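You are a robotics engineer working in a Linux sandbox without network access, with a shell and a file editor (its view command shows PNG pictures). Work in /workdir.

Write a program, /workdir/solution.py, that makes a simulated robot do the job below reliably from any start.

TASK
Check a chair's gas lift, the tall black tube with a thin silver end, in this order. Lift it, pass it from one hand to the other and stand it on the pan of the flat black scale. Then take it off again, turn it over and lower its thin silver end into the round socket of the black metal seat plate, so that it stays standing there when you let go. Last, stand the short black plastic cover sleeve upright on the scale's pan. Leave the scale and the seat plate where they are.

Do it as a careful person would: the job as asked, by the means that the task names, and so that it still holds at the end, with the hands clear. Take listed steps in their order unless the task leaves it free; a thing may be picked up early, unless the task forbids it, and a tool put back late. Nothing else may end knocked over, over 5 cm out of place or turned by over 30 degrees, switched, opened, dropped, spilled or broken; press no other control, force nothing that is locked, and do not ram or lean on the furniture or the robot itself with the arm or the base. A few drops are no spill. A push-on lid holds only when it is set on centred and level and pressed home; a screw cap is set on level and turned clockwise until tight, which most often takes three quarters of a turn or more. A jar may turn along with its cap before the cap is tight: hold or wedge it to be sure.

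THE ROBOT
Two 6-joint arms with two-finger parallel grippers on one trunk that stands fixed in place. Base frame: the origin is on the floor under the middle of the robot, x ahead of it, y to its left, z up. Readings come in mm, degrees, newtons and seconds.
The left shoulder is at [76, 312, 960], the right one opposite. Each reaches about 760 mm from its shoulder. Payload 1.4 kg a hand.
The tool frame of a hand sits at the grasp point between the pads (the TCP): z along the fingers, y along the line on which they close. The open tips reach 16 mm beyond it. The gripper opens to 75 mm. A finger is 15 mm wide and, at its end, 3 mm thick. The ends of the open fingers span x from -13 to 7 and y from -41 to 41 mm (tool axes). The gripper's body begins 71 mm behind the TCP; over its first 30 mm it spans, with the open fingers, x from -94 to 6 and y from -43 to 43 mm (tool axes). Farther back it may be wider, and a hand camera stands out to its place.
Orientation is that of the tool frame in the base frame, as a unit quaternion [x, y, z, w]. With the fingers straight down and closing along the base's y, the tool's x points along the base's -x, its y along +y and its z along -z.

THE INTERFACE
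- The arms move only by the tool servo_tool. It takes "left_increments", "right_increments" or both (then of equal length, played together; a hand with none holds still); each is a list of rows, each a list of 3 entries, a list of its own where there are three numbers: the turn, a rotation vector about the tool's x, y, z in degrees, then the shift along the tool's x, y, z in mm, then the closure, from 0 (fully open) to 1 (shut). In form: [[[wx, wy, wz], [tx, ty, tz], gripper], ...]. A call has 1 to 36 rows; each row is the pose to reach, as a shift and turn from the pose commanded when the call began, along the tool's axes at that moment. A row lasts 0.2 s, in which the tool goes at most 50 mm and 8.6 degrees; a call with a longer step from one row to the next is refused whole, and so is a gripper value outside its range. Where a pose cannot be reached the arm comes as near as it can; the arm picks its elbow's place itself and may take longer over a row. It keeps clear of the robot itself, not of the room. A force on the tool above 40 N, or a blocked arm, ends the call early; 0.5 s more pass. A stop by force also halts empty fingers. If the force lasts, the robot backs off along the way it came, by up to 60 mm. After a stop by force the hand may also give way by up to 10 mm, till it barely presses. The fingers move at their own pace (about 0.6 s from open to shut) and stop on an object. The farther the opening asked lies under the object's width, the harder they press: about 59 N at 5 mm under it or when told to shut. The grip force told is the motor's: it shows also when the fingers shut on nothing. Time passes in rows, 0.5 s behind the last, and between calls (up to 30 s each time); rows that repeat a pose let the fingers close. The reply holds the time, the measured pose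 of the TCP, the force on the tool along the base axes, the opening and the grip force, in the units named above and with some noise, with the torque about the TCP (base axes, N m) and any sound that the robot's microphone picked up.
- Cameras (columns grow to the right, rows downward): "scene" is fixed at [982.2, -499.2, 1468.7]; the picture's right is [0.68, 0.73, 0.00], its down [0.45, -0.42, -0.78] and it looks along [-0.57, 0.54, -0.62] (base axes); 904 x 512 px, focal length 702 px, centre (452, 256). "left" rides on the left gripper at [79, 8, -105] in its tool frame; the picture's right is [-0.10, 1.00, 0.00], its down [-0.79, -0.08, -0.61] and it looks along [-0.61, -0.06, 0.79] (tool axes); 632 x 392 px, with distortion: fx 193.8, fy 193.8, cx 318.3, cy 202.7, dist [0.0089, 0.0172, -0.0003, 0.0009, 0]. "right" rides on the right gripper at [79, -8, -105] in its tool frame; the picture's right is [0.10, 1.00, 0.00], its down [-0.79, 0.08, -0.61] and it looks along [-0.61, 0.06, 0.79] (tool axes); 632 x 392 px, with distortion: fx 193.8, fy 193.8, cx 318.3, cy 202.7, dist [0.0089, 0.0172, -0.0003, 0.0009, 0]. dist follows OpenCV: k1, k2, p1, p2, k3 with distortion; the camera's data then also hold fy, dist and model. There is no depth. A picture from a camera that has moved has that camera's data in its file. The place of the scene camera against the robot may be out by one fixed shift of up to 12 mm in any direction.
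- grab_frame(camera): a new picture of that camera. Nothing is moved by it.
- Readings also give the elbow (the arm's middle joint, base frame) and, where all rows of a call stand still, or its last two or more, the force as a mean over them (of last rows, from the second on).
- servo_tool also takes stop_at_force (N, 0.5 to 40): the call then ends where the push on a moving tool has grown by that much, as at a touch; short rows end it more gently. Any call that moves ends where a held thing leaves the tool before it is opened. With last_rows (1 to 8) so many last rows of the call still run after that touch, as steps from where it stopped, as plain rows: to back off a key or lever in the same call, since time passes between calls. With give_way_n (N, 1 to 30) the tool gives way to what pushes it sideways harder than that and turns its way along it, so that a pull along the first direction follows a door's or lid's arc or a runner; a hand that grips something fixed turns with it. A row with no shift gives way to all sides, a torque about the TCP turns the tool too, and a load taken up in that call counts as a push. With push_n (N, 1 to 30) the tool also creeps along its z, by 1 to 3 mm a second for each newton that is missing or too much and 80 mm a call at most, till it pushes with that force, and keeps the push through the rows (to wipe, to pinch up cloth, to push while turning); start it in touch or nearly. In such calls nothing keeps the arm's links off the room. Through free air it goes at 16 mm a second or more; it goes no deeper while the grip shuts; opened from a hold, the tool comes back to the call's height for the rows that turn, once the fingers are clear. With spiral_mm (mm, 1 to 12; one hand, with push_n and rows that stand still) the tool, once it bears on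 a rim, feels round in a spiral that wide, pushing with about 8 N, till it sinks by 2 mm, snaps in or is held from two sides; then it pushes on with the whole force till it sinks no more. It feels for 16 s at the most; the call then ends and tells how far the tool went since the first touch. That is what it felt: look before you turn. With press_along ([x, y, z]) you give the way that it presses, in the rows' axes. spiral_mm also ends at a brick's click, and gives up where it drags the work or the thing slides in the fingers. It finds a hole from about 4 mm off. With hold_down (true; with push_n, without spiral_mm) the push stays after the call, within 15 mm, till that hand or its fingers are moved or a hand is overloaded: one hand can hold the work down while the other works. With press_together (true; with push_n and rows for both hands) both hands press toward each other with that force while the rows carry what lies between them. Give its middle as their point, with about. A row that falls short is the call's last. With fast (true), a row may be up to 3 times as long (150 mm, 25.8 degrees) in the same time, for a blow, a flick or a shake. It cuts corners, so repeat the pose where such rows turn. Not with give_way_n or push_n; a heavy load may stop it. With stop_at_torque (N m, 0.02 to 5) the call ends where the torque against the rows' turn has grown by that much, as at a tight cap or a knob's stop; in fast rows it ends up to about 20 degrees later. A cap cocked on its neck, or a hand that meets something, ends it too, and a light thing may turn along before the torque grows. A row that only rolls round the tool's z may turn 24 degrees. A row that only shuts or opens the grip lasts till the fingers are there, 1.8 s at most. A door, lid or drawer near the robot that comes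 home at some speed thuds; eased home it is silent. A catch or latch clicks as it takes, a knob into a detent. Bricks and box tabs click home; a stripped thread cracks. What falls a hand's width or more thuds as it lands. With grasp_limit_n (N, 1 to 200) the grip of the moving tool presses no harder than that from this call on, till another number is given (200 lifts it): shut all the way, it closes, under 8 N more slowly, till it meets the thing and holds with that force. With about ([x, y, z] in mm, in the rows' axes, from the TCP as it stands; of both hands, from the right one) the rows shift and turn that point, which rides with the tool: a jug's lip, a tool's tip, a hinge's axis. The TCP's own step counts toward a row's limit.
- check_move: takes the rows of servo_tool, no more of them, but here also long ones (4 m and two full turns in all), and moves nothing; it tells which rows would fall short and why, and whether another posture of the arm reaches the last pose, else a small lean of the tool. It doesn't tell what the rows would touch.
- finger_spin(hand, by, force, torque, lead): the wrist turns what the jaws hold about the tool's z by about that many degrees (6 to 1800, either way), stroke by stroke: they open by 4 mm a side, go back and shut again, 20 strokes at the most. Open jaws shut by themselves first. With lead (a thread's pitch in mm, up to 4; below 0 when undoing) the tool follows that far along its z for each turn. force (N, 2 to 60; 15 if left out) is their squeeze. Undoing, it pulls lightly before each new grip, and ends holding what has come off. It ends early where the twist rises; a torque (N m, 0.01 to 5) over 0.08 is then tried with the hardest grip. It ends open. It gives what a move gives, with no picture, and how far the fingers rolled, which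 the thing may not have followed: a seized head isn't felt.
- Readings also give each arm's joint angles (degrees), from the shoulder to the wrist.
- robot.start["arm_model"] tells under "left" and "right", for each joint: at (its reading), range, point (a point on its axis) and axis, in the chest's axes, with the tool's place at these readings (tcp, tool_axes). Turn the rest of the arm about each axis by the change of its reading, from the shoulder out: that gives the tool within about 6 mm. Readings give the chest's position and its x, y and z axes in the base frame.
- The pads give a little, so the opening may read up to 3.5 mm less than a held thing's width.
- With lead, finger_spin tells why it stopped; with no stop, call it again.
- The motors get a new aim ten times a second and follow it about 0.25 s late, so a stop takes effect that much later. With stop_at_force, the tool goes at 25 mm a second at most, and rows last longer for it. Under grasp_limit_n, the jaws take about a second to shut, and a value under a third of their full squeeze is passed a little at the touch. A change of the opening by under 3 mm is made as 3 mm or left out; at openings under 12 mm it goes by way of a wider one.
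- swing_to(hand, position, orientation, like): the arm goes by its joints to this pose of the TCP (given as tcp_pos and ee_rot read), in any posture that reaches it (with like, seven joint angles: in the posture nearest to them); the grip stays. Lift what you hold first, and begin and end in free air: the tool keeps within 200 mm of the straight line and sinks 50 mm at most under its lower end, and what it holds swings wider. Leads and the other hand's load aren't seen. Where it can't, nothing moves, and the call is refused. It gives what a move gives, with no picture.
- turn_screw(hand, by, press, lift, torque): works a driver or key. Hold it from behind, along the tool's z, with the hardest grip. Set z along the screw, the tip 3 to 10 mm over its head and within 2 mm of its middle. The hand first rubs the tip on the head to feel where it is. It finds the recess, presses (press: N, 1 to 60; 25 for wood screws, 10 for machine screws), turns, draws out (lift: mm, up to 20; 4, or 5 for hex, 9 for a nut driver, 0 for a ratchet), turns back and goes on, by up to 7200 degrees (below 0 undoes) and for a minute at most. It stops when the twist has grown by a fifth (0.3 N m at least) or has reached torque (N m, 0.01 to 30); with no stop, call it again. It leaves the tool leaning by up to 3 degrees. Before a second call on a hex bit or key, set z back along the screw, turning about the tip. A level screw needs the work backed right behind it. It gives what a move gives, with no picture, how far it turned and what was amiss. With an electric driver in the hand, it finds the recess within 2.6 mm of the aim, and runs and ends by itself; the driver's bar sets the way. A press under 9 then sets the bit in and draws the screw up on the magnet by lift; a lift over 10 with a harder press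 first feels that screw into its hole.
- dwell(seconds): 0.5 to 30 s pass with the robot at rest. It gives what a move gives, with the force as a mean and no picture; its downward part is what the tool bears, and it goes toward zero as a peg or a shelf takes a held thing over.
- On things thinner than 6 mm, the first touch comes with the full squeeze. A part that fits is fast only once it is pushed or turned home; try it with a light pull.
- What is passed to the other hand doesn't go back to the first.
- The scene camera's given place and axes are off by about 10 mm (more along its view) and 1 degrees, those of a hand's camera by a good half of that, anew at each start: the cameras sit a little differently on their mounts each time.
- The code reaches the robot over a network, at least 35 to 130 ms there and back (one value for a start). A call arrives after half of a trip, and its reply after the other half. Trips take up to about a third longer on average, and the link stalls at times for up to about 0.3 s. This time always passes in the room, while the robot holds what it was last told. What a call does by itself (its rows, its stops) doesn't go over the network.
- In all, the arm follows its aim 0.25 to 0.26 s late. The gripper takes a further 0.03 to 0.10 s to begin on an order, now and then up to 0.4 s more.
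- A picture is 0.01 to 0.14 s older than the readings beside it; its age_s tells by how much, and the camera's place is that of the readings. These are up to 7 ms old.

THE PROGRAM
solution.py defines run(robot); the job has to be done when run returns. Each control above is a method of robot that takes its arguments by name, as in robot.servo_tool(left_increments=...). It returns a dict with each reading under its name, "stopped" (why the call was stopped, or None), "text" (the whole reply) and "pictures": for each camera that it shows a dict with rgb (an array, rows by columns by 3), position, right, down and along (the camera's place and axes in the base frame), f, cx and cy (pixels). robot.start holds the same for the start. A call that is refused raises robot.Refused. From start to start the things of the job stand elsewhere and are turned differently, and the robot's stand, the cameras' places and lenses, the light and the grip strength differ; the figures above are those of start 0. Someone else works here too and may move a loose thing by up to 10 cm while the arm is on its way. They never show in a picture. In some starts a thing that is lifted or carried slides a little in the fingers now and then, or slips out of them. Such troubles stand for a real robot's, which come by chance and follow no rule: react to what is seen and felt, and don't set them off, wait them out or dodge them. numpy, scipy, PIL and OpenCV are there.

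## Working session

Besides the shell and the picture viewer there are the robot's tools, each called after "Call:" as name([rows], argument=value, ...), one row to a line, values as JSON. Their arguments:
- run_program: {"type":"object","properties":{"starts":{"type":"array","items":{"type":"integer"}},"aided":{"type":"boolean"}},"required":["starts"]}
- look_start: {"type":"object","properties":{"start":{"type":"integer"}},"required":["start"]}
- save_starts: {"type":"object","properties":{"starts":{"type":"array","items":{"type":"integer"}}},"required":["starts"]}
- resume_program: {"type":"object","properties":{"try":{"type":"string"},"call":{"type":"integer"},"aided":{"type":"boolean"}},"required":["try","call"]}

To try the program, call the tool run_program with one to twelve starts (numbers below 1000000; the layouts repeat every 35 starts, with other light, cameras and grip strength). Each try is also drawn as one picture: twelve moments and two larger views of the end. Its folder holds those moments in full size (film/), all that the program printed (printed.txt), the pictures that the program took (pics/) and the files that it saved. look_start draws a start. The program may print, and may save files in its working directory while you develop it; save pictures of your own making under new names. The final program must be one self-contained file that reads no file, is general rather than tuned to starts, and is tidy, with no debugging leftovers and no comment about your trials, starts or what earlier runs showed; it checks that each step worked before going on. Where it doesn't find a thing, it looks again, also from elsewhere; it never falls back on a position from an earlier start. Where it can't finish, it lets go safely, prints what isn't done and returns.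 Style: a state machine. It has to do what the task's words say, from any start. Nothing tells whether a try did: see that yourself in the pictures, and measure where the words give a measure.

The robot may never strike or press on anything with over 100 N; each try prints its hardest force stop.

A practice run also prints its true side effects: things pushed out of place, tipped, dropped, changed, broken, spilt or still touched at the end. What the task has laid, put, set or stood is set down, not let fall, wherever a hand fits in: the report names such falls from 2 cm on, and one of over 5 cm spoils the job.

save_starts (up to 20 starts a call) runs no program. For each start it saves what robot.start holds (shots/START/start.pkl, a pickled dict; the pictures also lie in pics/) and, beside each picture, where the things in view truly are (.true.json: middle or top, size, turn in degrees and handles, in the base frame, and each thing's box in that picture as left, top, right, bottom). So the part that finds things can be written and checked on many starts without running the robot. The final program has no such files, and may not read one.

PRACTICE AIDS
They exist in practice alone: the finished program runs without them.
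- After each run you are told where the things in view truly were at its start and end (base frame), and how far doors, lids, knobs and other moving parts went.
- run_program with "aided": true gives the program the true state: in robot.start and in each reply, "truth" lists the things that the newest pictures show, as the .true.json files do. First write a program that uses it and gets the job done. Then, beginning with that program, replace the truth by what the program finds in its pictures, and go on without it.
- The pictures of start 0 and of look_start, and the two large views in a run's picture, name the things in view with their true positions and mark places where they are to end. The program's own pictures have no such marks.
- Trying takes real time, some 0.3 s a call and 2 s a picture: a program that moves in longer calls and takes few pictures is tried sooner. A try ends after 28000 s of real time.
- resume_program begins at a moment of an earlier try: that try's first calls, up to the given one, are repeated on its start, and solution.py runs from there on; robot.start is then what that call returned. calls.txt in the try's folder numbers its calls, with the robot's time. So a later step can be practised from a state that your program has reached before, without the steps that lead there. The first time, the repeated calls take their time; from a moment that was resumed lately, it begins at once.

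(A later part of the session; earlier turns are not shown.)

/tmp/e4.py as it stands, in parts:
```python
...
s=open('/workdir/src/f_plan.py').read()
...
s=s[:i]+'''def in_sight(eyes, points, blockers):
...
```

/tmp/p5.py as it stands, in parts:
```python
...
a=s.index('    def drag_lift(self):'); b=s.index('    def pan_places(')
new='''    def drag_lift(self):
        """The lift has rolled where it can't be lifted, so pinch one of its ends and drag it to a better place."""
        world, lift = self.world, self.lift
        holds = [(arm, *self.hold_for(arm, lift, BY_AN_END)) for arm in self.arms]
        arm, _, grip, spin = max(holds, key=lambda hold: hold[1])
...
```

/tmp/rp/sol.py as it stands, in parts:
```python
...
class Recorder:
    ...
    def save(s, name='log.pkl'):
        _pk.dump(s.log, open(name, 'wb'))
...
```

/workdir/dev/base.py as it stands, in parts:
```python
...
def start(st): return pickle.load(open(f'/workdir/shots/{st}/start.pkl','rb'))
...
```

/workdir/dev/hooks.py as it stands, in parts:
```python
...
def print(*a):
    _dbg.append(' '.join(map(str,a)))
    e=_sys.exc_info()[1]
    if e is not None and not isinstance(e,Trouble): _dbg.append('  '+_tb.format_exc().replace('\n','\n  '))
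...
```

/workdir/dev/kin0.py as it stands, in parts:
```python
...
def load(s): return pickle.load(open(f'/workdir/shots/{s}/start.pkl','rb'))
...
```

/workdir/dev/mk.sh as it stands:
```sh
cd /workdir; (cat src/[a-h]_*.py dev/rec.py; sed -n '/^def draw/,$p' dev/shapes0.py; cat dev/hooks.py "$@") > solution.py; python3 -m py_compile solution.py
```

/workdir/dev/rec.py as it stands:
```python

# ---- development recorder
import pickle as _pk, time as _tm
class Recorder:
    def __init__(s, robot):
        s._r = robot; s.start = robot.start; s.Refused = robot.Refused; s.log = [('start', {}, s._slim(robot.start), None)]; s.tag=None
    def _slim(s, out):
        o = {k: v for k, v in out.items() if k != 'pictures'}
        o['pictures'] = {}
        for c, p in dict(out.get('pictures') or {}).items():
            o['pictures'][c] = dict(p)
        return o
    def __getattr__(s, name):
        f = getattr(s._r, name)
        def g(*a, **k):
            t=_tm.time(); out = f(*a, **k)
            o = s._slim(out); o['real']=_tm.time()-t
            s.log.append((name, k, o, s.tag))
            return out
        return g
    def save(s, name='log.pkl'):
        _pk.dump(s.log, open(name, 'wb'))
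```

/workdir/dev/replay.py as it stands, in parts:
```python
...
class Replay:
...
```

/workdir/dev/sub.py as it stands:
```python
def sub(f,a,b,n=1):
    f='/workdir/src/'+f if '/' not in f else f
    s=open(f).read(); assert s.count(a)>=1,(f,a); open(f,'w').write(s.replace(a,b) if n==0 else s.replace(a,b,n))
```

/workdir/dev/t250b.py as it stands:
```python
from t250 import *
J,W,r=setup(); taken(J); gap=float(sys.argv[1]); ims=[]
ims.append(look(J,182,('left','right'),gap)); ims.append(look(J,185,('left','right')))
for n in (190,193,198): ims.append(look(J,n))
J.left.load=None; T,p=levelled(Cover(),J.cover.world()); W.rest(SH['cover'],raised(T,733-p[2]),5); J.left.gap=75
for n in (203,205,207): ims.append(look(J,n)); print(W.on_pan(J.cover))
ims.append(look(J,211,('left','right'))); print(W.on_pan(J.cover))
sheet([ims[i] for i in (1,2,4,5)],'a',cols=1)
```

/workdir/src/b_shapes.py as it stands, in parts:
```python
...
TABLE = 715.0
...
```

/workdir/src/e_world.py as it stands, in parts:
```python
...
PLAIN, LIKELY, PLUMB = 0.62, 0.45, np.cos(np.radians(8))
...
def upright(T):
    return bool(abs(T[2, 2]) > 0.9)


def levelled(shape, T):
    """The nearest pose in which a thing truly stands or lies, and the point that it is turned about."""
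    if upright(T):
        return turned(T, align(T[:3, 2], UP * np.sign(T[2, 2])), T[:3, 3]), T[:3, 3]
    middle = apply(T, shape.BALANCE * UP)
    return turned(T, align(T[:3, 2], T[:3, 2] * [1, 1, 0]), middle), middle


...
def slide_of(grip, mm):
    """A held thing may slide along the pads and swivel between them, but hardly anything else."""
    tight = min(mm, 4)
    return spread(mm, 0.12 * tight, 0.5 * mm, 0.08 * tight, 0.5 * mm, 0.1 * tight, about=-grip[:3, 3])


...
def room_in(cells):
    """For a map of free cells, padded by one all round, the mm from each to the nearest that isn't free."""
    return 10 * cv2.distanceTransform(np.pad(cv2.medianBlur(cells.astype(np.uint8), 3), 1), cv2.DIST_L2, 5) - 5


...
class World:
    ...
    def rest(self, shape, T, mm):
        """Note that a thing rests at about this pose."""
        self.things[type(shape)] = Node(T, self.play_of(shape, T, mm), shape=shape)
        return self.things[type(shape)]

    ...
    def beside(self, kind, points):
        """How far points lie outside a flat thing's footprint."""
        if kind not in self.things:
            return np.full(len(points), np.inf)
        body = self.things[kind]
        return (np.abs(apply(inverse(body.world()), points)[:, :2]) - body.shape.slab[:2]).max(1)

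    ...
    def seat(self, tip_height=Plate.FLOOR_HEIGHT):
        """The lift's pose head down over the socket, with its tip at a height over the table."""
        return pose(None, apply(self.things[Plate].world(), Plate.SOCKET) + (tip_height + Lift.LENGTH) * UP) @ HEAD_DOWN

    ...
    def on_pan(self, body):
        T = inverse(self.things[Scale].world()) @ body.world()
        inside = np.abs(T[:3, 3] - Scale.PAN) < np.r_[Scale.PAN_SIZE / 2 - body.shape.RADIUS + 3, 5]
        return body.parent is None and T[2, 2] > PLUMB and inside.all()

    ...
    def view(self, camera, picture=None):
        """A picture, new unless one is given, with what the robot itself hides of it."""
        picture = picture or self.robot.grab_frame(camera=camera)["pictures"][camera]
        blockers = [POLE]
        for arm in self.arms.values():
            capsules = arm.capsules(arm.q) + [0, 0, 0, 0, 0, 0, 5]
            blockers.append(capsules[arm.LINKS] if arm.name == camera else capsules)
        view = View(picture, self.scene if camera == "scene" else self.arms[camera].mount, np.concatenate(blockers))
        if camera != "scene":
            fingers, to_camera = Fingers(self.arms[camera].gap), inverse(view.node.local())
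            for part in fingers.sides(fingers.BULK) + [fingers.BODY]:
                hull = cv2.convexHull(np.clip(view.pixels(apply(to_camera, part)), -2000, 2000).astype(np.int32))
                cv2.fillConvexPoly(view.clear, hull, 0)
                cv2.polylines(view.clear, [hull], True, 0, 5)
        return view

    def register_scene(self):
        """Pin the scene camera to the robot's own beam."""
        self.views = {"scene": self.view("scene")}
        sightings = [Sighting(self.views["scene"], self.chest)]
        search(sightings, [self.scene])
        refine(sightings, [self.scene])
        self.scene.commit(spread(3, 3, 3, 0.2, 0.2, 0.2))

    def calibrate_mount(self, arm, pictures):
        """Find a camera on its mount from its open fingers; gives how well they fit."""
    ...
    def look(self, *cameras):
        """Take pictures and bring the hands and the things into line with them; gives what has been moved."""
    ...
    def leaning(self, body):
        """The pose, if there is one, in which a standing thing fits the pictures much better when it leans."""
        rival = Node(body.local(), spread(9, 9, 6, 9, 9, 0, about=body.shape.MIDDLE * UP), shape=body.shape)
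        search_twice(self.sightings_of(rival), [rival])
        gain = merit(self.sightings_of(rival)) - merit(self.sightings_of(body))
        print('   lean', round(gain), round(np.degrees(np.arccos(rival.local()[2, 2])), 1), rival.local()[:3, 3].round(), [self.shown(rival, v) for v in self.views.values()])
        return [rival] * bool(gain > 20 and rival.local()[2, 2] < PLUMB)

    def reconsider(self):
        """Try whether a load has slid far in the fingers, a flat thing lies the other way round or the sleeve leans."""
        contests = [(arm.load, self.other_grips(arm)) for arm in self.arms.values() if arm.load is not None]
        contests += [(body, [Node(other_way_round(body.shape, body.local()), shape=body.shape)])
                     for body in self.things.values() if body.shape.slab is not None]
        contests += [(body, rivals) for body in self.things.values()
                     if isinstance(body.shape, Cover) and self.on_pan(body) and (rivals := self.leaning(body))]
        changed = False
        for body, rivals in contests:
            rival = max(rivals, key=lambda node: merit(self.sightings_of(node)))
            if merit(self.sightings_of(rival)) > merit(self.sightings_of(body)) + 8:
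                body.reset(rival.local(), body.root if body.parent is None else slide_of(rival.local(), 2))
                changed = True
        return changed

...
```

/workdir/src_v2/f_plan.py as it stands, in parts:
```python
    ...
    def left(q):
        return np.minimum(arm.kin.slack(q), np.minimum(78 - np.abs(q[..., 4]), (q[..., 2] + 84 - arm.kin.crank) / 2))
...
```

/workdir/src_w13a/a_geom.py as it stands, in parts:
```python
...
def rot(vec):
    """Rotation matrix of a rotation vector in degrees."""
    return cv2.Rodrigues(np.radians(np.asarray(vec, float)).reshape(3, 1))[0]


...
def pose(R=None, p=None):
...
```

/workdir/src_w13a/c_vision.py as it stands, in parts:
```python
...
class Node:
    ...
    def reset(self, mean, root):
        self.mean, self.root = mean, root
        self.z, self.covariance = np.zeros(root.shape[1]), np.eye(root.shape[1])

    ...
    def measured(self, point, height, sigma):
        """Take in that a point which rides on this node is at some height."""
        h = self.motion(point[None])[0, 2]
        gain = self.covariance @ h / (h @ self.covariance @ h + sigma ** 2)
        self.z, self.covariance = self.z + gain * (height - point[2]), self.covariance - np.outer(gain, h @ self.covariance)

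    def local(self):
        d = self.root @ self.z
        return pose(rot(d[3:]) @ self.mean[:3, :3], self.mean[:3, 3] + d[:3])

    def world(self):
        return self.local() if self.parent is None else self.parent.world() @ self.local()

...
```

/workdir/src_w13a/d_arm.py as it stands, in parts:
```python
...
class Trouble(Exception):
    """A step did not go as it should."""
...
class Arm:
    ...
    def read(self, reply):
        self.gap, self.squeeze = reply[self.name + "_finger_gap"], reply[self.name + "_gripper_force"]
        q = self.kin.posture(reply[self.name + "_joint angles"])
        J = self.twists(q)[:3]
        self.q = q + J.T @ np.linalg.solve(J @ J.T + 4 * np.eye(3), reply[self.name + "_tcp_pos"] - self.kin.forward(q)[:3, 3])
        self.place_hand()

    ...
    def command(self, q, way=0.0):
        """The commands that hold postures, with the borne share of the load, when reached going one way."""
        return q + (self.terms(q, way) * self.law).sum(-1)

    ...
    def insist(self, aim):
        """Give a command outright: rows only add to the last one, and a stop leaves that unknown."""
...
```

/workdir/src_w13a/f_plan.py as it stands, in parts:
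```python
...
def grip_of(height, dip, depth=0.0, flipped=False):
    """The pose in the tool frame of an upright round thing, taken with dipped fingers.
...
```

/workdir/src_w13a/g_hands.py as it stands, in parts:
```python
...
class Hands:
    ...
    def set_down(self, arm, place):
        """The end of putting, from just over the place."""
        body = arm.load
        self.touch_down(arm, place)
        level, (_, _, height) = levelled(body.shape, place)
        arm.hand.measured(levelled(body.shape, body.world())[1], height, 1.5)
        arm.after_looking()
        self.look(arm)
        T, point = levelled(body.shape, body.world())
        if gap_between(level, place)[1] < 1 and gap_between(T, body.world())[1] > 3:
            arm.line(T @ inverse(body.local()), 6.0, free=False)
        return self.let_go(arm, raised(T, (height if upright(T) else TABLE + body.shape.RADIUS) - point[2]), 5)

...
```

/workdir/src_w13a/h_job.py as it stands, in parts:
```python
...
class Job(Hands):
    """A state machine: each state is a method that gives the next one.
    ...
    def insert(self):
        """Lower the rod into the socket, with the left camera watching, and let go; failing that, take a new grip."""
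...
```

View /workdir/pics/a.png

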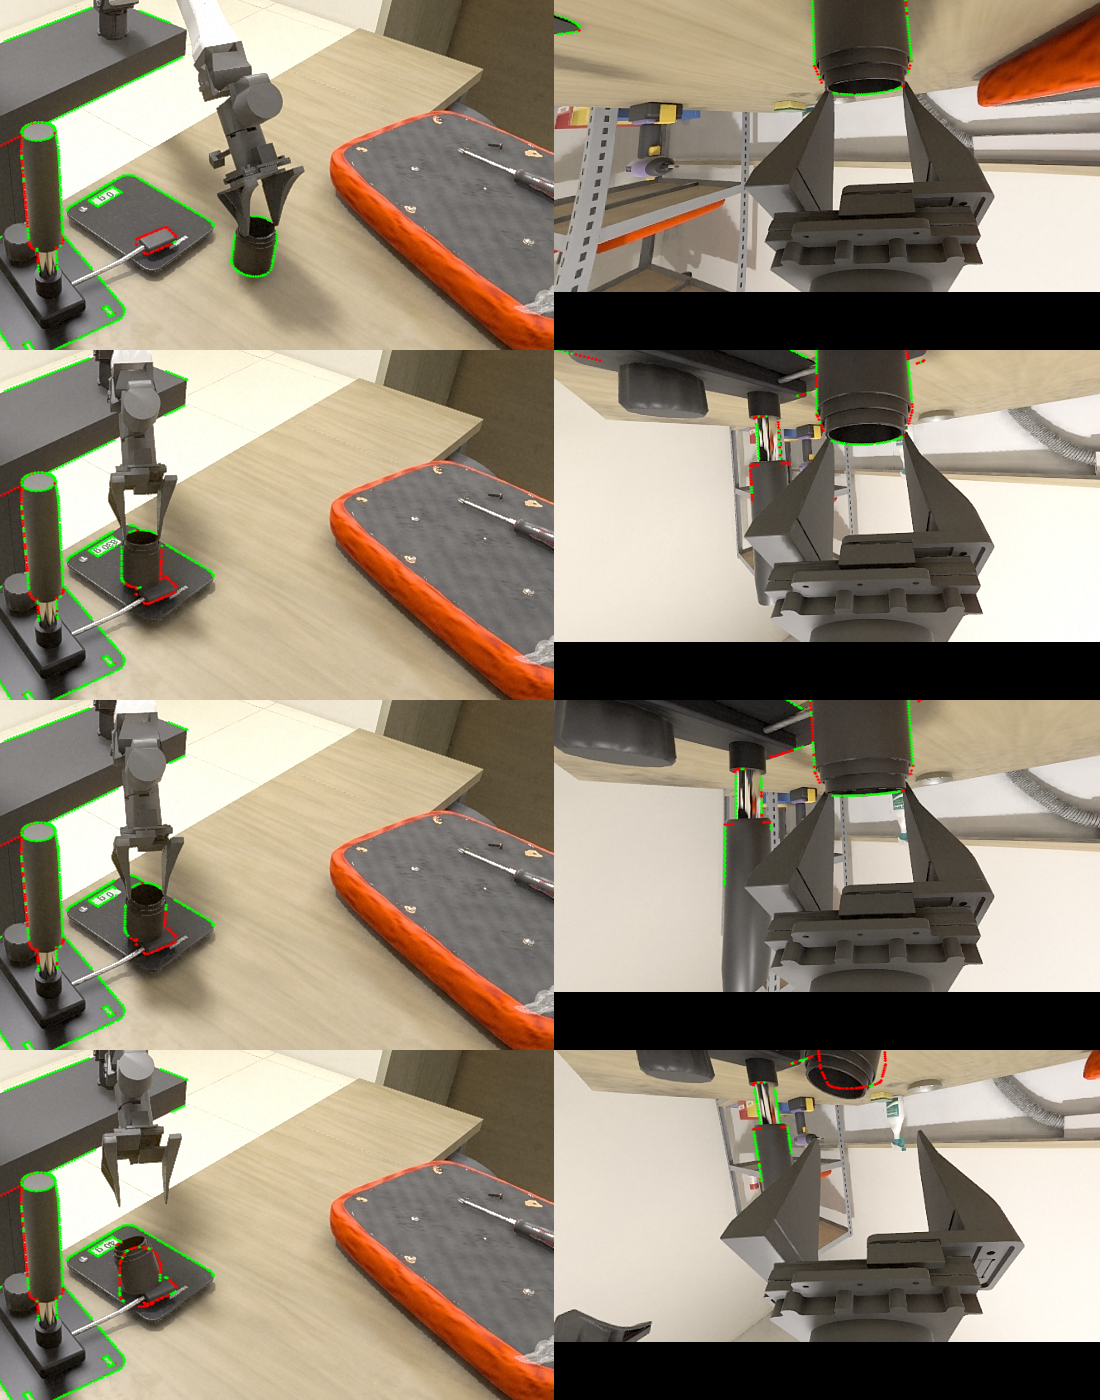

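```bash
cd /workdir && python3 - <<'E'
import sys
sys.path.insert(0,'dev')
from sub import sub
sub('e_world.py','''        contests += [(body, rivals) for body in self.things.values()
                     if isinstance(body.shape, Cover) and self.on_pan(body) and (rivals := self.leaning(body))]
''','''        if Cover in self.things and (rival := self.leaning(self.things[Cover])) is not None:
            contests.append((self.things[Cover], [rival]))
''')
sub('e_world.py','''        """The pose, if there is one, in which a standing thing fits the pictures much better when it leans."""
''','''        """For a thing that stands on the scale: a leaning pose that fits the pictures much better, or None."""
        if body.parent is not None or not upright(body.world()) or self.beside(Scale, body.world()[None, :3, 3]) > 0:
            return None
''')
sub('e_world.py','''        return [rival] * bool(gain > 20 and rival.local()[2, 2] < PLUMB)
''','''        return rival if gain > 20 and rival.local()[2, 2] < PLUMB else None
''')
sub('g_hands.py','''        level, (_, _, height) = levelled(body.shape, place)
        arm.hand.measured(levelled(body.shape, body.world())[1], height, 1.5)
''','''        (level, (_, _, height)), reached = levelled(body.shape, place), levelled(body.shape, body.world())[1]
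        print('   borne', round(reached[2] - height, 1))
        if upright(place) and reached[2] > height + 10:
            raise Trouble(f"the {body.shape.name} bears on something too soon")
        arm.hand.measured(reached, height, 1.5)
''')
E
cd dev; python3 t250b.py 58 | tail -12
cat > t251.py <<'E'
from replay import *
import io,contextlib
src=''.join(open(f).read() for f in sorted(glob.glob('/workdir/src/[a-h]_*.py')))
open('/tmp/cur.py','w').write(src)
for run in sys.argv[1:]:
    G={}; exec(compile(src,'/tmp/cur.py','exec'),G); r=Replay(load(run)); J=G['Job'](r); print(run,flush=True)
    W=G['World']; rc=W.reconsider
    def reconsider(s):
        o=rc(s)
        if o: print('   reconsidered at',len(r.log),[(a.load.shape.name,round(G['height_of'](a.load.local()))) for a in s.arms.values() if a.load is not None])
        return o
    W.reconsider=reconsider
    try: J.run()
    except End as e: print(e,len(r.all))
E
(timeout 550 python3 t251.py 042_start122 042_start126 042_start208 042_start218 > /tmp/r1.txt 2>&1 & timeout 550 python3 t251.py 042_start219 042_start221 042_start78 042_start222 > /tmp/r2.txt 2>&1; wait); cat /tmp/r1.txt /tmp/r2.txt | sed 's/np.float64//g' | cut -c1-150
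```

```text
   lean 63 23.0 [484. -47. 747.] [np.float64(0.7921630151845398), np.float64(0.8466127953964101)]
203 [] 1.7s shown 79/84 mid [471.8 -48.7 775.3] tilt 23.0
False
   lean 1 23.8 [484. -47. 747.] [np.float64(0.8043578190445673), np.float64(0.8263196022609449)]
205 [] 1.1s shown 79/83 mid [471.8 -48.7 775.3] tilt 23.0
False
   lean 0 23.3 [484. -48. 747.] [np.float64(0.7941541397214182), np.float64(0.8146788707768324)]
207 [] 1.1s shown 79/81 mid [471.8 -48.7 775.3] tilt 23.0
False
   lean 1 23.4 [484. -48. 747.] [np.float64(0.8510071128304056), None, None]
211 [] 1.2s shown 86/-/- mid [471.9 -48.8 775.3] tilt 23.0
False
042_start122
   borne -2.4
   reconsidered at 86 [('gas lift', 142)]
   borne -2.0
   reconsidered at 142 [('gas lift', 117)]
   borne 0.6
   lean 2 1.3 [503. -15. 733.] [(0.8530267181332407), (0.8890682431922693)]
   lean -1 0.7 [505. -17. 734.] [(0.8798598828703947), None, None]
The gas lift is weighed and stands in the socket; the cover sleeve stands on the scale.
042_start126
   borne -2.7
   borne -4.1
   borne 0.7
   lean 1 2.0 [415. -36. 733.] [(0.8503185193272419), (0.8797091112640639)]
   lean -1 1.0 [413. -35. 733.] [(0.809969465032319), None, None]
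The gas lift is weighed and stands in the socket; the cover sleeve stands on the scale.
042_start208
   borne -5.1
   reconsidered at 89 [('gas lift', 129)]
   borne -3.6
   reconsidered at 115 [('gas lift', 106)]
   borne -0.1
   lean 11 2.4 [509.  -4. 732.] [(0.8698353062521192), (0.8408020850718305)]
   lean -1 2.5 [511.  -2. 733.] [(0.8685893522522019), None, None]
The gas lift is weighed and stands in the socket; the cover sleeve stands on the scale.
042_start218
   borne -2.4
   borne 0.7
   borne 0.1
   lean 7 2.7 [489. -99. 732.] [(0.7588282049290616), (0.7958531645982942)]
   lean 1 0.5 [ 491. -100.  733.] [(0.803352875803222), None, (0.9305011929849409)]
The gas lift is weighed and stands in the socket; the cover sleeve stands on the scale.
042_start219
   borne -5.7
   borne -6.6
   reconsidered at 95 [('gas lift', 132)]
   borne 0.1
   lean 10 2.3 [546. -15. 733.] [(0.7889420444778587), (0.8254057810351051)]
   lean 5 1.9 [546. -16. 733.] [(0.8866910791674453), None, None]
The gas lift is weighed and stands in the socket; the cover sleeve stands on the scale.
042_start221
   borne -4.1
   borne -2.3
   borne -0.0
   lean 5 1.1 [499.  45. 733.] [(0.8780540390241657), (0.8611528505935239)]
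   lean 1 1.1 [499.  45. 733.] [(0.8738779107907492), None, None]
The gas lift is weighed and stands in the socket; the cover sleeve stands on the scale.
042_start78
   borne -2.3
   borne -3.8
Trouble in take_lift: stopped in row 7 (right hand): the held thing left the tool; the commanded pose is now the measured one
   borne -0.0
   lean 6 4.1 [ 491. -101.  732.] [(0.8202444110245735), (0.830664278507502)]
   lean 6 1.0 [ 492. -102.  732.] [(0.8306471056396972), None, (0.853496766388877)]
The gas lift is weighed and stands in the socket; the cover sleeve stands on the scale.
042_start222
   borne -3.4
   borne -1.5
diverged at 144: swing_to vs servo_tool 353
```

```bash
cd /workdir && cat > dev/mid.py <<'E'

# ---- practice only: pick the job up in the middle of try 043_start250
class _Mid:
    def __init__(s,robot):
        s._r=robot; s.Refused=robot.Refused; s.now=robot.start; s.start=_pk.load(open('/workdir/shots/250/start.pkl','rb'))
    def __getattr__(s,name): return getattr(s._r,name)
_survey=Job.survey
def _mid_survey(J):
    W,r=J.world,J.robot; now=r._r.now
    for a in J.arms: W.calibrate_mount(a,[r.start['pictures'][a.name]]); a.read(now); a.aim=a.seen_at=a.q
    W.register_scene(); plate,scale,lift,cover=W.SHAPES
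    W.rest(plate,pose(rot([0,0,77]),[424,-232,TABLE]),2); W.rest(scale,pose(rot([0,0,-90]),[440,-10,TABLE]),2); W.rest(lift,W.seat(),1)
    J.passed=J.weighed=True
    if J.left.gap<70:
        g=grip_of(34,45,3); b=W.rest(cover,pose(None,[633,58,TABLE]),1); b.parent,J.left.load,J.left.closure,J.left.bearing=J.left.hand,b,1.0,1.0; b.reset(g,slide_of(g,2.0))
        print('gap',J.left.gap,now['text'][:200]); W.bare[:]=True; W.bare_room=W.known_room=room_in(W.bare)
        return J.recover
    W.rest(cover,pose(None,[478,-45,TABLE+18]),5); J.covered=True
    for a in J.arms: a.insist(a.command(a.q))
    J.look(*J.arms)
    return J.decide
Job.survey=_mid_survey
_run0=run
def run(robot): _run0(_Mid(robot))
E
sh dev/mk.sh dev/mid.py && echo built
```

```text
built
```

Call:
resume_program(try="043_start250", call=195, aided=true)

```text
start 250: the program ran to its end; ended at 474 s after 50 calls; force stops 0; side effects: none; picture: runs/045_start250/film.png
truly, at the start (base frame, mm): gas lift middle [463.0, 122.0, 860.0], turned -154.0 degrees; parts scale pan top [458.0, -10.0, 733.0], turned -90.0 degrees; gas lift socket top [468.0, -242.0, 746.0], turned 77.0 degrees; gas lift cover middle [633.0, 58.0, 746.0], turned 64.0 degrees; tilt tension knob middle [373.0, -221.0, 764.0], turned to 0.0 degrees (shut 0.0, open 720.0); parts scale tare button middle [354.0, -65.0, 734.0], slid to -0.0 (shut 0.0, open 2.0); seat plate middle [424.0, -232.0, 746.0], turned 77.0 degrees; parts scale middle [440.0, -10.0, 724.0], turned -90.0 degrees; height lever middle [508.0, -65.0, 746.0], turned to -0.0 degrees (shut 0.0, open 6.0); inner sleeve of the cover middle [633.0, 58.0, 762.0], slid to -0.0 (shut 0.0, open 46.0); middle sleeve of the cover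 middle [633.0, 58.0, 754.0], slid to -0.0 (shut 0.0, open 46.0)
truly, at the end (base frame, mm): gas lift middle [468.0, -242.0, 889.0], turned -125.0 degrees; parts scale pan top [458.0, -10.0, 733.0], turned -90.0 degrees; gas lift socket top [468.0, -242.0, 746.0], turned 77.0 degrees; gas lift cover middle [450.0, -13.0, 764.0], turned 88.0 degrees; tilt tension knob middle [373.0, -221.0, 764.0], turned to 0.0 degrees (shut 0.0, open 720.0)
truly, parts that move: tilt tension knob turns from 0 (shut) to 720 (open) degrees: 0 at the start, 0 to 0 on the way, 0 at the end; parts scale tare button slides from 0 (shut) to 2 (open) mm: -0 at the start, -0 to -0 on the way, -0 at the end; height lever turns from 0 (shut) to 6 (open) degrees: -0 at the start, -0 to 1.3 on the way, -0 at the end; inner sleeve of the cover slides from 0 (shut) to 46 (open) mm: -0 at the start, -0 to 0.1 on the way, -0 at the end; middle sleeve of the cover slides from 0 (shut) to 46 (open) mm: -0 at the start, -0 to -0 on the way, -0 at the end; driver bit turns from 0 (shut) to 360 (open) degrees: -0 at the start, -0 to -0 on the way, -0 at the end; pack release turns from 0 (shut) to 12 (open) degrees: -0 at the start, -0 to -0 on the way, -0 at the end; top drawer slides from 0 (shut) to 380 (open) mm: 0 at the start, 0 to 0 on the way, 0 at the end
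OK
```

Call:
resume_program(try="043_start250", call=161, aided=true)

```text
start 250: the program ran to its end; ended at 406 s after 50 calls; force stops 0; side effects: none; picture: runs/046_start250/film.png
truly, at the start (base frame, mm): gas lift middle [463.0, 122.0, 860.0], turned -154.0 degrees; parts scale pan top [458.0, -10.0, 733.0], turned -90.0 degrees; gas lift socket top [468.0, -242.0, 746.0], turned 77.0 degrees; gas lift cover middle [633.0, 58.0, 746.0], turned 64.0 degrees; tilt tension knob middle [373.0, -221.0, 764.0], turned to 0.0 degrees (shut 0.0, open 720.0); parts scale tare button middle [354.0, -65.0, 734.0], slid to -0.0 (shut 0.0, open 2.0); seat plate middle [424.0, -232.0, 746.0], turned 77.0 degrees; parts scale middle [440.0, -10.0, 724.0], turned -90.0 degrees; height lever middle [508.0, -65.0, 746.0], turned to -0.0 degrees (shut 0.0, open 6.0); inner sleeve of the cover middle [633.0, 58.0, 762.0], slid to -0.0 (shut 0.0, open 46.0); middle sleeve of the cover middle [633.0, 58.0, 754.0], slid to -0.0 (shut 0.0, open 46.0)
truly, at the end (base frame, mm): gas lift middle [468.0, -242.0, 889.0], turned -126.0 degrees; parts scale pan top [458.0, -10.0, 733.0], turned -90.0 degrees; gas lift socket top [468.0, -242.0, 746.0], turned 77.0 degrees; gas lift cover middle [451.0, -16.0, 764.0], turned 39.0 degrees; tilt tension knob middle [373.0, -221.0, 764.0], turned to 0.0 degrees (shut 0.0, open 720.0)
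truly, parts that move: tilt tension knob turns from 0 (shut) to 720 (open) degrees: 0 at the start, 0 to 0 on the way, 0 at the end; parts scale tare button slides from 0 (shut) to 2 (open) mm: -0 at the start, -0 to -0 on the way, -0 at the end; height lever turns from 0 (shut) to 6 (open) degrees: -0 at the start, -0 to -0 on the way, -0 at the end; inner sleeve of the cover slides from 0 (shut) to 46 (open) mm: -0 at the start, -0 to 0.1 on the way, -0 at the end; middle sleeve of the cover slides from 0 (shut) to 46 (open) mm: -0 at the start, -0 to 0.1 on the way, -0 at the end; driver bit turns from 0 (shut) to 360 (open) degrees: -0 at the start, -0 to -0 on the way, -0 at the end; pack release turns from 0 (shut) to 12 (open) degrees: -0 at the start, -0 to -0 on the way, -0 at the end; top drawer slides from 0 (shut) to 380 (open) mm: 0 at the start, 0 to 0 on the way, 0 at the end
gap 56.8 t: 323.3
left_tcp_pos: [635.8, 53.7, 813.7]
left_ee_rot: [0.166, 0.897, -0.077, 0.403]
left_ft_force:
OK
```

```bash
cd /workdir; for r in 045 046; do f=$(find runs/${r}_start250 -name dbg.txt); echo == $r; grep -v "^  [0-9]* \(line\|go\)\|law\|mount" $f | sed 's/np.float64//g' | cut -c1-150; done; python3 - <<'E'
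from PIL import Image
out=Image.new('RGB',(1280,400))
for i,r in enumerate(('045','046')):
    out.paste(Image.open(f'runs/{r}_start250/film.png').convert('RGB').crop((160,740,480,940)).resize((640,400),Image.LANCZOS).point(lambda v:int(255*(v/255)**0.7)),(i*640,0))
out.save('/tmp/a.png')
E
```

```text
== 045
  2 insist l swing_to None [-0.0 0.0 0.0 -0.0 -0.0 -0.0]
  3 insist r swing_to None [0.0 0.0 0.0 0.0 0.0 0.0]
   lean 21 18.4 [474. -39. 739.] [(0.8779535259740721), None, None]
  reconsidered
  L6 slr se:93/-/95 sc:95/-/- ga:67/-/94 co:88/-/- | [469.4 -242.8 891.0] t179.6 err [1.4 -0.8 2.0] 180 tip [0.8 -0.1 31.0] 1.7s
STATE chart 6 t 383.9
   lean 8 20.5 [481. -45. 746.] [(0.832009531273781), (0.6983171184586994)]
  L9 sr se:92/94 sc:96/96 ga:75/92 co:88/30 | [469.4 -242.5 891.0] t179.7 err [1.4 -0.5 2.0] 180 tip [0.8 0.1 31.0] 1.2s
   lean 30 22.6 [484. -47. 747.] [(0.8410962290724059), (0.7988416124749856)]
  reconsidered
  L12 sr se:93/91 sc:96/- ga:67/92 co:84/80 | [469.3 -242.6 891.0] t179.7 err [1.3 -0.6 2.0] 180 tip [0.8 -0.0 31.0] 1.7s
STATE take_cover 12 t 396.9
  hold left -1.4 [3.0 0.0 34.0] dip 45
  hold right -3.8 [3.0 0.0 34.0] dip 45
   lean 6 24.1 [485. -46. 747.] [(0.8256584048655354), (0.7868516885896695)]
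  L17 sl se:93/88 sc:97/95 ga:67/85 co:80/77 | [472.2 -48.4 775.5] t22.6 err [0.2 -0.4 0.5] 24 1.2s
   lean 4 22.8 [483. -45. 748.] [(0.7492598590059275), (0.8285786869792771)]
  L20 sl se:92/82 sc:97/91 ga:67/76 co:74/82 | [472.1 -48.4 775.5] t22.6 err [0.1 -0.4 0.5] 24 1.1s
   lean 1 22.6 [484. -45. 747.] [(0.8425857954766273), (0.8398777413360122)]
  L23 sl se:93/71 sc:97/87 ga:67/- co:81/85 | [472.3 -48.4 775.5] t22.6 err [0.3 -0.4 0.5] 24 1.1s
   lean 1 22.8 [484. -45. 746.] [(0.8371605192162345), (0.6670086684205728)]
  L26 sl se:93/59 sc:93/75 ga:68/- co:80/67 | [472.2 -48.1 775.5] t22.6 err [0.2 -0.1 0.5] 24 1.1s
  27 grip l 1.0 67.2
  L31 sl se:91/86 sc:96/95 ga:67/- co:88/79 | [471.4 -47.6 824.9] t22.8 err [0.4 1.4 0.9] 24 s34 dip46 dep4 1.5s
STATE stand_cover 31 t 434.5
  L34 sl se:91/88 sc:96/92 ga:67/- co:95/85 | [442.0 -12.4 814.4] t1.5 err [-0.0 0.6 0.4] 2 s35 dip47 dep4 1.6s
  L37 sl se:91/81 sc:97/82 ga:67/- co:83/74 | [445.8 -10.6 780.0] t0.7 err [-0.2 0.4 0.0] 1 s34 dip47 dep4 1.5s
   borne 0.7
  L41 sl se:91/67 sc:97/80 ga:67/- co:85/85 | [450.0 -12.5 764.4] t0.2 err [-0.0 0.5 -0.6] 1 s34 dip46 dep4 1.5s
  42 grip l 0.0 74.4
   lean -1 1.5 [450. -13. 733.] [(0.882291584380451), (0.8920881103992818)]
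  L45 sl se:90/88 sc:96/94 ga:67/- co:91/88 | [450.1 -12.8 764.0] t0.0 err [0.1 0.2 0.0] 0 1.2s
STATE inspect 45 t 462.5
   lean -1 1.2 [451. -14. 734.] [(0.8984746264754193), None, None]
  L50 slr se:91/-/95 sc:97/-/- ga:67/-/96 co:90/-/- | [450.2 -12.7 764.0] t0.0 err [0.2 0.3 0.0] 0 1.1s
The gas lift is weighed and stands in the socket; the cover sleeve stands on the scale.
== 046
gap 56.8 t: 323.3
left_tcp_pos: [635.8, 53.7, 813.7]
left_ee_rot: [0.166, 0.897, -0.077, 0.403]
left_ft_force: [-0.8, 0.7, -1.5]
left_wrist_torque: [-0.01, 0.03, 0.0]
left_finger_gap: 56.8
left_gripper_force: 
STATE recover 1 t 0.0
  3 insist l swing_to None [0.0 0.2 0.2 0.3 -0.0 0.1]
  reconsidered
  L6 slr se:91/-/95 sc:95/90/- ga:67/-/95 co:99/88/- | [636.4 57.2 746.4] t1.3 err [-0.6 0.2 0.4] 0 s87 dip45 dep4 2.6s
STATE check_load 6 t 326.5
  L9 slr se:91/-/95 sc:95/90/- ga:67/-/97 co:99/86/- | [636.3 57.3 746.2] t1.2 err [-0.7 0.3 0.2] 0 s87 dip45 dep4 1.7s
   borne -0.0
  L13 sl se:91/- sc:95/90 ga:67/- co:99/87 | [640.6 55.4 746.1] t0.3 err [-0.4 0.4 -0.9] 1 s87 dip45 dep4 1.2s
  14 grip l 0.0 74.4
  L17 sl se:90/82 sc:96/86 ga:68/- co:99/91 | [469.1 -242.6 891.0] t179.7 err [1.1 -0.6 2.0] 180 tip [0.8 -0.3 31.0] 1.1s
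STATE take_cover 17 t 344.8
  hold left -0.2 [3.0 0.0 34.0] dip 45
  hold right -10.4 [3.0 0.0 51.0] dip 26
  L20 sl se:90/81 sc:96/77 ga:67/- co:99/92 | [640.4 55.1 746.0] t0.0 err [-0.6 0.1 0.0] 0 0.6s
  L23 sl se:90/84 sc:96/81 ga:67/- co:96/88 | [640.3 55.1 746.0] t0.0 err [-0.7 0.1 0.0] 0 0.6s
  L26 sl se:90/77 sc:96/89 ga:67/- co:91/91 | [640.4 55.2 746.0] t0.0 err [-0.6 0.2 0.0] 0 0.6s
  27 grip l 1.0 66.4
  L31 sl se:91/92 sc:96/84 ga:67/- co:89/98 | [643.3 55.3 798.6] t0.2 err [0.3 -0.7 0.6] 0 s34 dip45 dep2 1.3s
STATE stand_cover 31 t 366.8
  L34 sl se:91/88 sc:97/91 ga:68/- co:94/84 | [439.3 -5.8 807.4] t0.5 err [0.3 0.2 0.4] 1 s34 dip44 dep4 1.3s
  L37 sl se:91/81 sc:97/81 ga:68/- co:86/75 | [442.9 -9.8 780.0] t0.3 err [-0.1 0.2 -0.0] 1 s35 dip45 dep4 1.4s
   borne 0.4
  L41 sl se:91/53 sc:96/77 ga:68/- co:82/76 | [450.3 -15.5 763.8] t0.5 err [-0.7 0.5 -1.2] 1 s35 dip44 dep5 1.3s
  42 grip l 0.0 74.4
   lean 5 2.1 [451. -17. 733.] [(0.8857505936822272), (0.8556310166902501)]
  L45 sl se:90/89 sc:97/94 ga:68/- co:90/83 | [450.6 -15.7 764.0] t0.0 err [-0.4 0.3 0.0] 0 1.1s
STATE inspect 45 t 394.3
   lean 1 1.1 [451. -16. 733.] [(0.9091686663089036), None, None]
  L50 slr se:91/-/96 sc:97/-/- ga:67/-/96 co:88/-/- | [450.7 -15.7 764.0] t0.0 err [-0.3 0.3 0.0] 0 0.9s
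The gas lift is weighed and stands in the socket; the cover sleeve stands on the scale.
```

View /tmp/a.png

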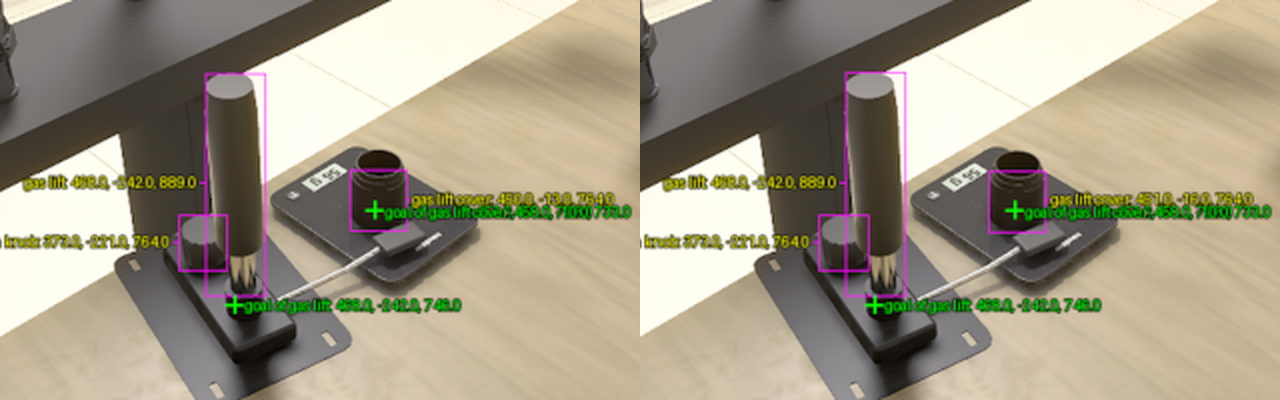

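```bash
cd /workdir && grep -n "swing_to" runs/043_start251/calls.txt; grep -c swing_to runs/043_start2*/calls.txt | tr '\n' ' '; sed -n 92,135p runs/043_start251/calls.txt | tr '\n' ';' | sed 's/grab_frame/G/g; s/servo_tool/S/g'; ls runs/043_start251/pics/*_scene.png | xargs -n1 basename | cut -c1-3 | tr '\n' ' '
```

```text
132:132 268.8 s swing_to
137:137 273.4 s swing_to
140:140 280.1 s swing_to
runs/043_start250/calls.txt:2 runs/043_start251/calls.txt:3 runs/043_start252/calls.txt:0 runs/043_start253/calls.txt:0 runs/043_start254/calls.txt:0 runs/043_start255/calls.txt:0 runs/043_start256/calls.txt:0 runs/043_start257/calls.txt:0 runs/043_start258/calls.txt:0 runs/043_start259/calls.txt:0 runs/043_start260/calls.txt:0 runs/043_start261/calls.txt:0 92 169.5 s G;93 169.6 s G;94 172.5 s S;95 176.3 s S;96 176.3 s G;97 176.4 s G;98 186.7 s S;99 189.1 s S;100 189.2 s G;101 189.2 s G;102 192.9 s S;103 192.9 s G;104 193.0 s G;105 196.7 s S;106 196.7 s G;107 196.8 s G;108 199.2 s S;109 201.6 s S;110 205.1 s S;111 205.2 s G;112 205.2 s G;113 218.9 s S;114 225.0 s S;115 232.1 s S;116 232.1 s G;117 232.2 s G;118 232.3 s G;119 236.9 s S;120 237.0 s G;121 237.1 s G;122 237.1 s G;123 242.4 s S;124 242.5 s G;125 242.6 s G;126 242.6 s G;127 250.8 s S;128 256.4 s S;129 260.8 s S;130 266.0 s S;131 268.0 s S;132 268.8 s swing_to;133 268.9 s G;134 268.9 s G;135 269.0 s G;000 001 002 003 008 012 017 020 023 026 032 036 041 045 049 058 064 067 072 077 081 084 087 093 098 101 105 109 114 117 120 125 132 136 140 150 160 163 170 174 178 182 188 193 197 200 203 206 211 214 217 221 225 229 
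```

View /workdir/runs/043_start251/film.png

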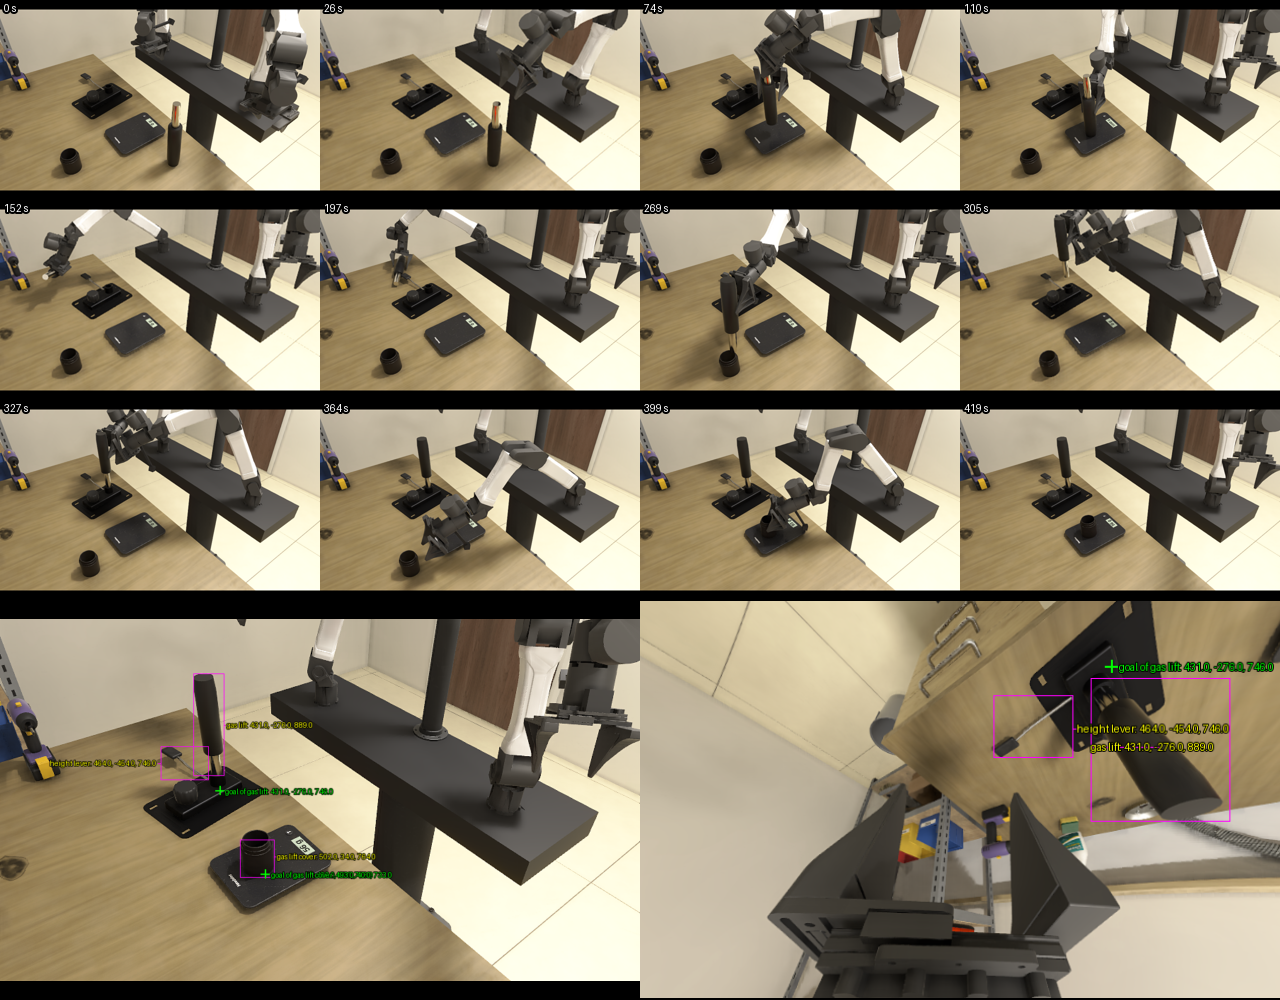

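```bash
cd /workdir && sed -n 136,145p runs/043_start251/calls.txt | tr '\n' ';'; cat > solution.py <<'E'
def run(robot):
    print("\n".join(l for l in robot.start["text"].splitlines() if not l.startswith(("left", "chest")))[:900])
E
python3 - <<'E'
from PIL import Image, ImageDraw
import glob,os
out=Image.new('RGB',(1500,800))
for i,n in enumerate((140,150,160,163)):
    im=Image.open(f'runs/043_start251/pics/{n}_scene.png').convert('RGB').crop((60,0,810,512)).resize((586,400)).point(lambda v:int(255*(v/255)**0.7))
    ImageDraw.Draw(im).text((4,4),str(n),fill=(255,0,0)); out.paste(im,((i%2)*600,(i//2)*400))
out.crop((0,0,1200,800)).save('/tmp/a.png')
E
```

```text
136 272.6 s servo_tool;137 273.4 s swing_to;138 277.4 s servo_tool;139 279.4 s servo_tool;140 280.1 s swing_to;141 283.7 s servo_tool;142 283.8 s grab_frame;143 283.9 s grab_frame;144 283.9 s grab_frame;145 285.4 s grab_frame;
```

Call:
resume_program(try="043_start251", call=130, aided=true)

```text
start 251: the program ran to its end; ended at 266 s after 0 calls; force stops 0; side effects: gas lift is still touched; picture: runs/047_start251/film.png
truly, at the start (base frame, mm): gas lift middle [443.0, 257.0, 860.0], turned 24.0 degrees; parts scale pan top [493.0, 40.0, 733.0], turned -90.0 degrees; gas lift socket top [431.0, -276.0, 746.0], turned -79.0 degrees; gas lift cover middle [761.0, 47.0, 746.0], turned 56.0 degrees; parts scale tare button middle [389.0, -15.0, 734.0], slid to -0.0 (shut 0.0, open 2.0); parts scale middle [475.0, 40.0, 724.0], turned -90.0 degrees; seat plate middle [475.0, -268.0, 746.0], turned -79.0 degrees; tilt tension knob middle [526.0, -259.0, 764.0], turned to 0.0 degrees (shut 0.0, open 720.0)
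truly, at the end (base frame, mm): gas lift middle [665.0, 80.0, 936.0], turned 81.0 degrees; parts scale pan top [493.0, 40.0, 733.0], turned -90.0 degrees; gas lift socket top [431.0, -276.0, 746.0], turned -80.0 degrees; gas lift cover middle [710.0, 98.0, 746.0], turned 51.0 degrees; inner sleeve of the cover middle [710.0, 98.0, 762.0], slid to -0.0 (shut 0.0, open 46.0); middle sleeve of the cover middle [710.0, 98.0, 754.0], slid to -0.0 (shut 0.0, open 46.0); parts scale middle [475.0, 40.0, 724.0], turned -90.0 degrees; short screw middle [822.0, 324.0, 790.0], turned -105.0 degrees; parts scale tare button middle [389.0, -15.0, 734.0], slid to -0.0 (shut 0.0, open 2.0); tilt tension knob middle [526.0, -259.0, 764.0], turned to 0.0 degrees (shut 0.0, open 720.0); short screw middle [774.0, 434.0, 790.0], turned -105.0 degrees
truly, parts that move: parts scale tare button slides from 0 (shut) to 2 (open) mm: -0 at the start, -0 to -0 on the way, -0 at the end; tilt tension knob turns from 0 (shut) to 720 (open) degrees: 0 at the start, 0 to 0 on the way, 0 at the end; height lever turns from 0 (shut) to 6 (open) degrees: -0 at the start, -0 to -0 on the way, -0 at the end; inner sleeve of the cover slides from 0 (shut) to 46 (open) mm: -0 at the start, -0 to -0 on the way, -0 at the end; middle sleeve of the cover slides from 0 (shut) to 46 (open) mm: -0 at the start, -0 to -0 on the way, -0 at the end; driver bit turns from 0 (shut) to 360 (open) degrees: -0 at the start, -0 to -0 on the way, -0 at the end; pack release turns from 0 (shut) to 12 (open) degrees: -0 at the start, -0 to -0 on the way, -0 at the end; driver trigger slides from 0 (shut) to 7 (open) mm: -0 at the start, -0 to -0 on the way, -0 at the end
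t: 266.0
right_tcp_pos: [646.4, 75.0, 993.0]
right_ee_rot: [-0.157, 0.727, 0.162, 0.649]
right_ft_force: [-3.5, -2.3, -4.2]
right_mean force: [3.7, 2.82, -12.98]
right_wrist_torque: [-0.01, 0.21, -0.02]
right_finger_gap: 49.6
right_gripper_force: 54.3
right_joint angles: [34.4, 49.4, 0.0, 70.4, -23.7, 98.2, 2.7]
right_elbow: [241.9, -175.0, 1132.0]
right joints allow a turn about the tool's z of: [110.0, -120.0]
stops so far: 1
stopped in row 21 (right hand): the arm was blocked; the commanded pose is now the measured one
```

View /tmp/a.png

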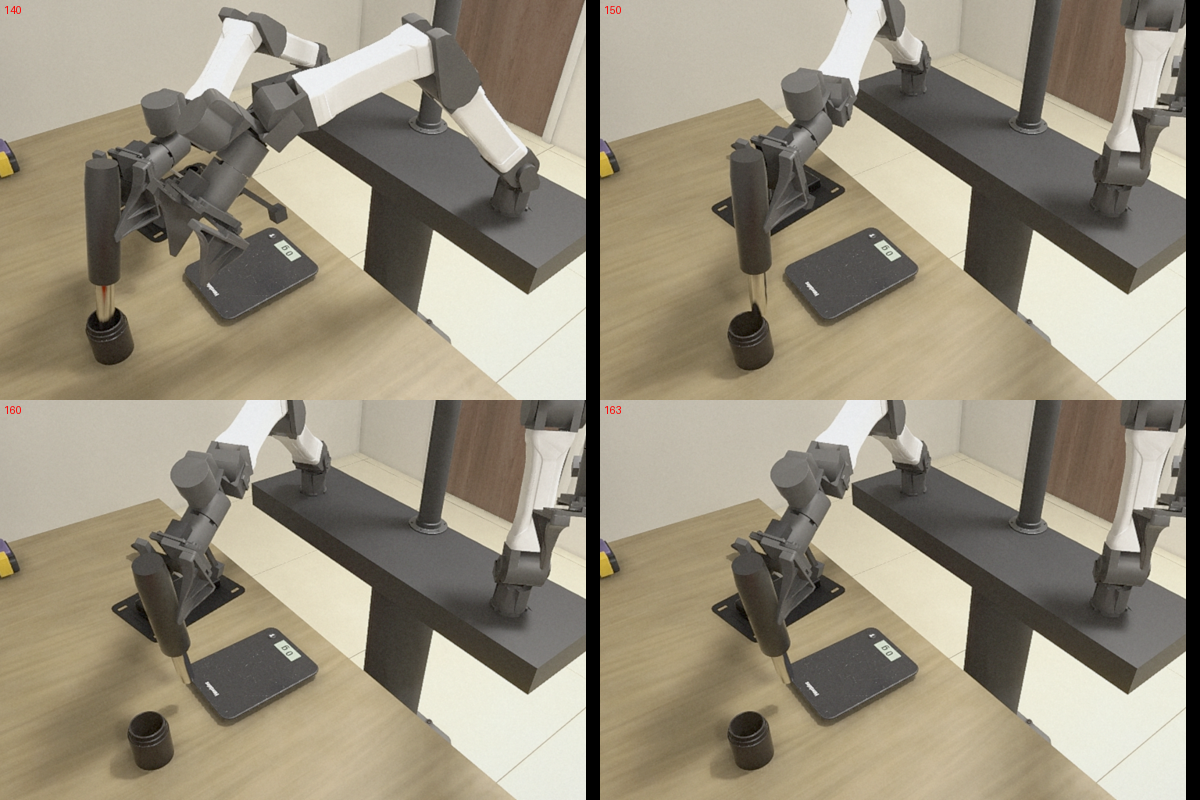

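```bash
cd /workdir && cp dev/final_043.py solution.py
```

```text
(no output)
```

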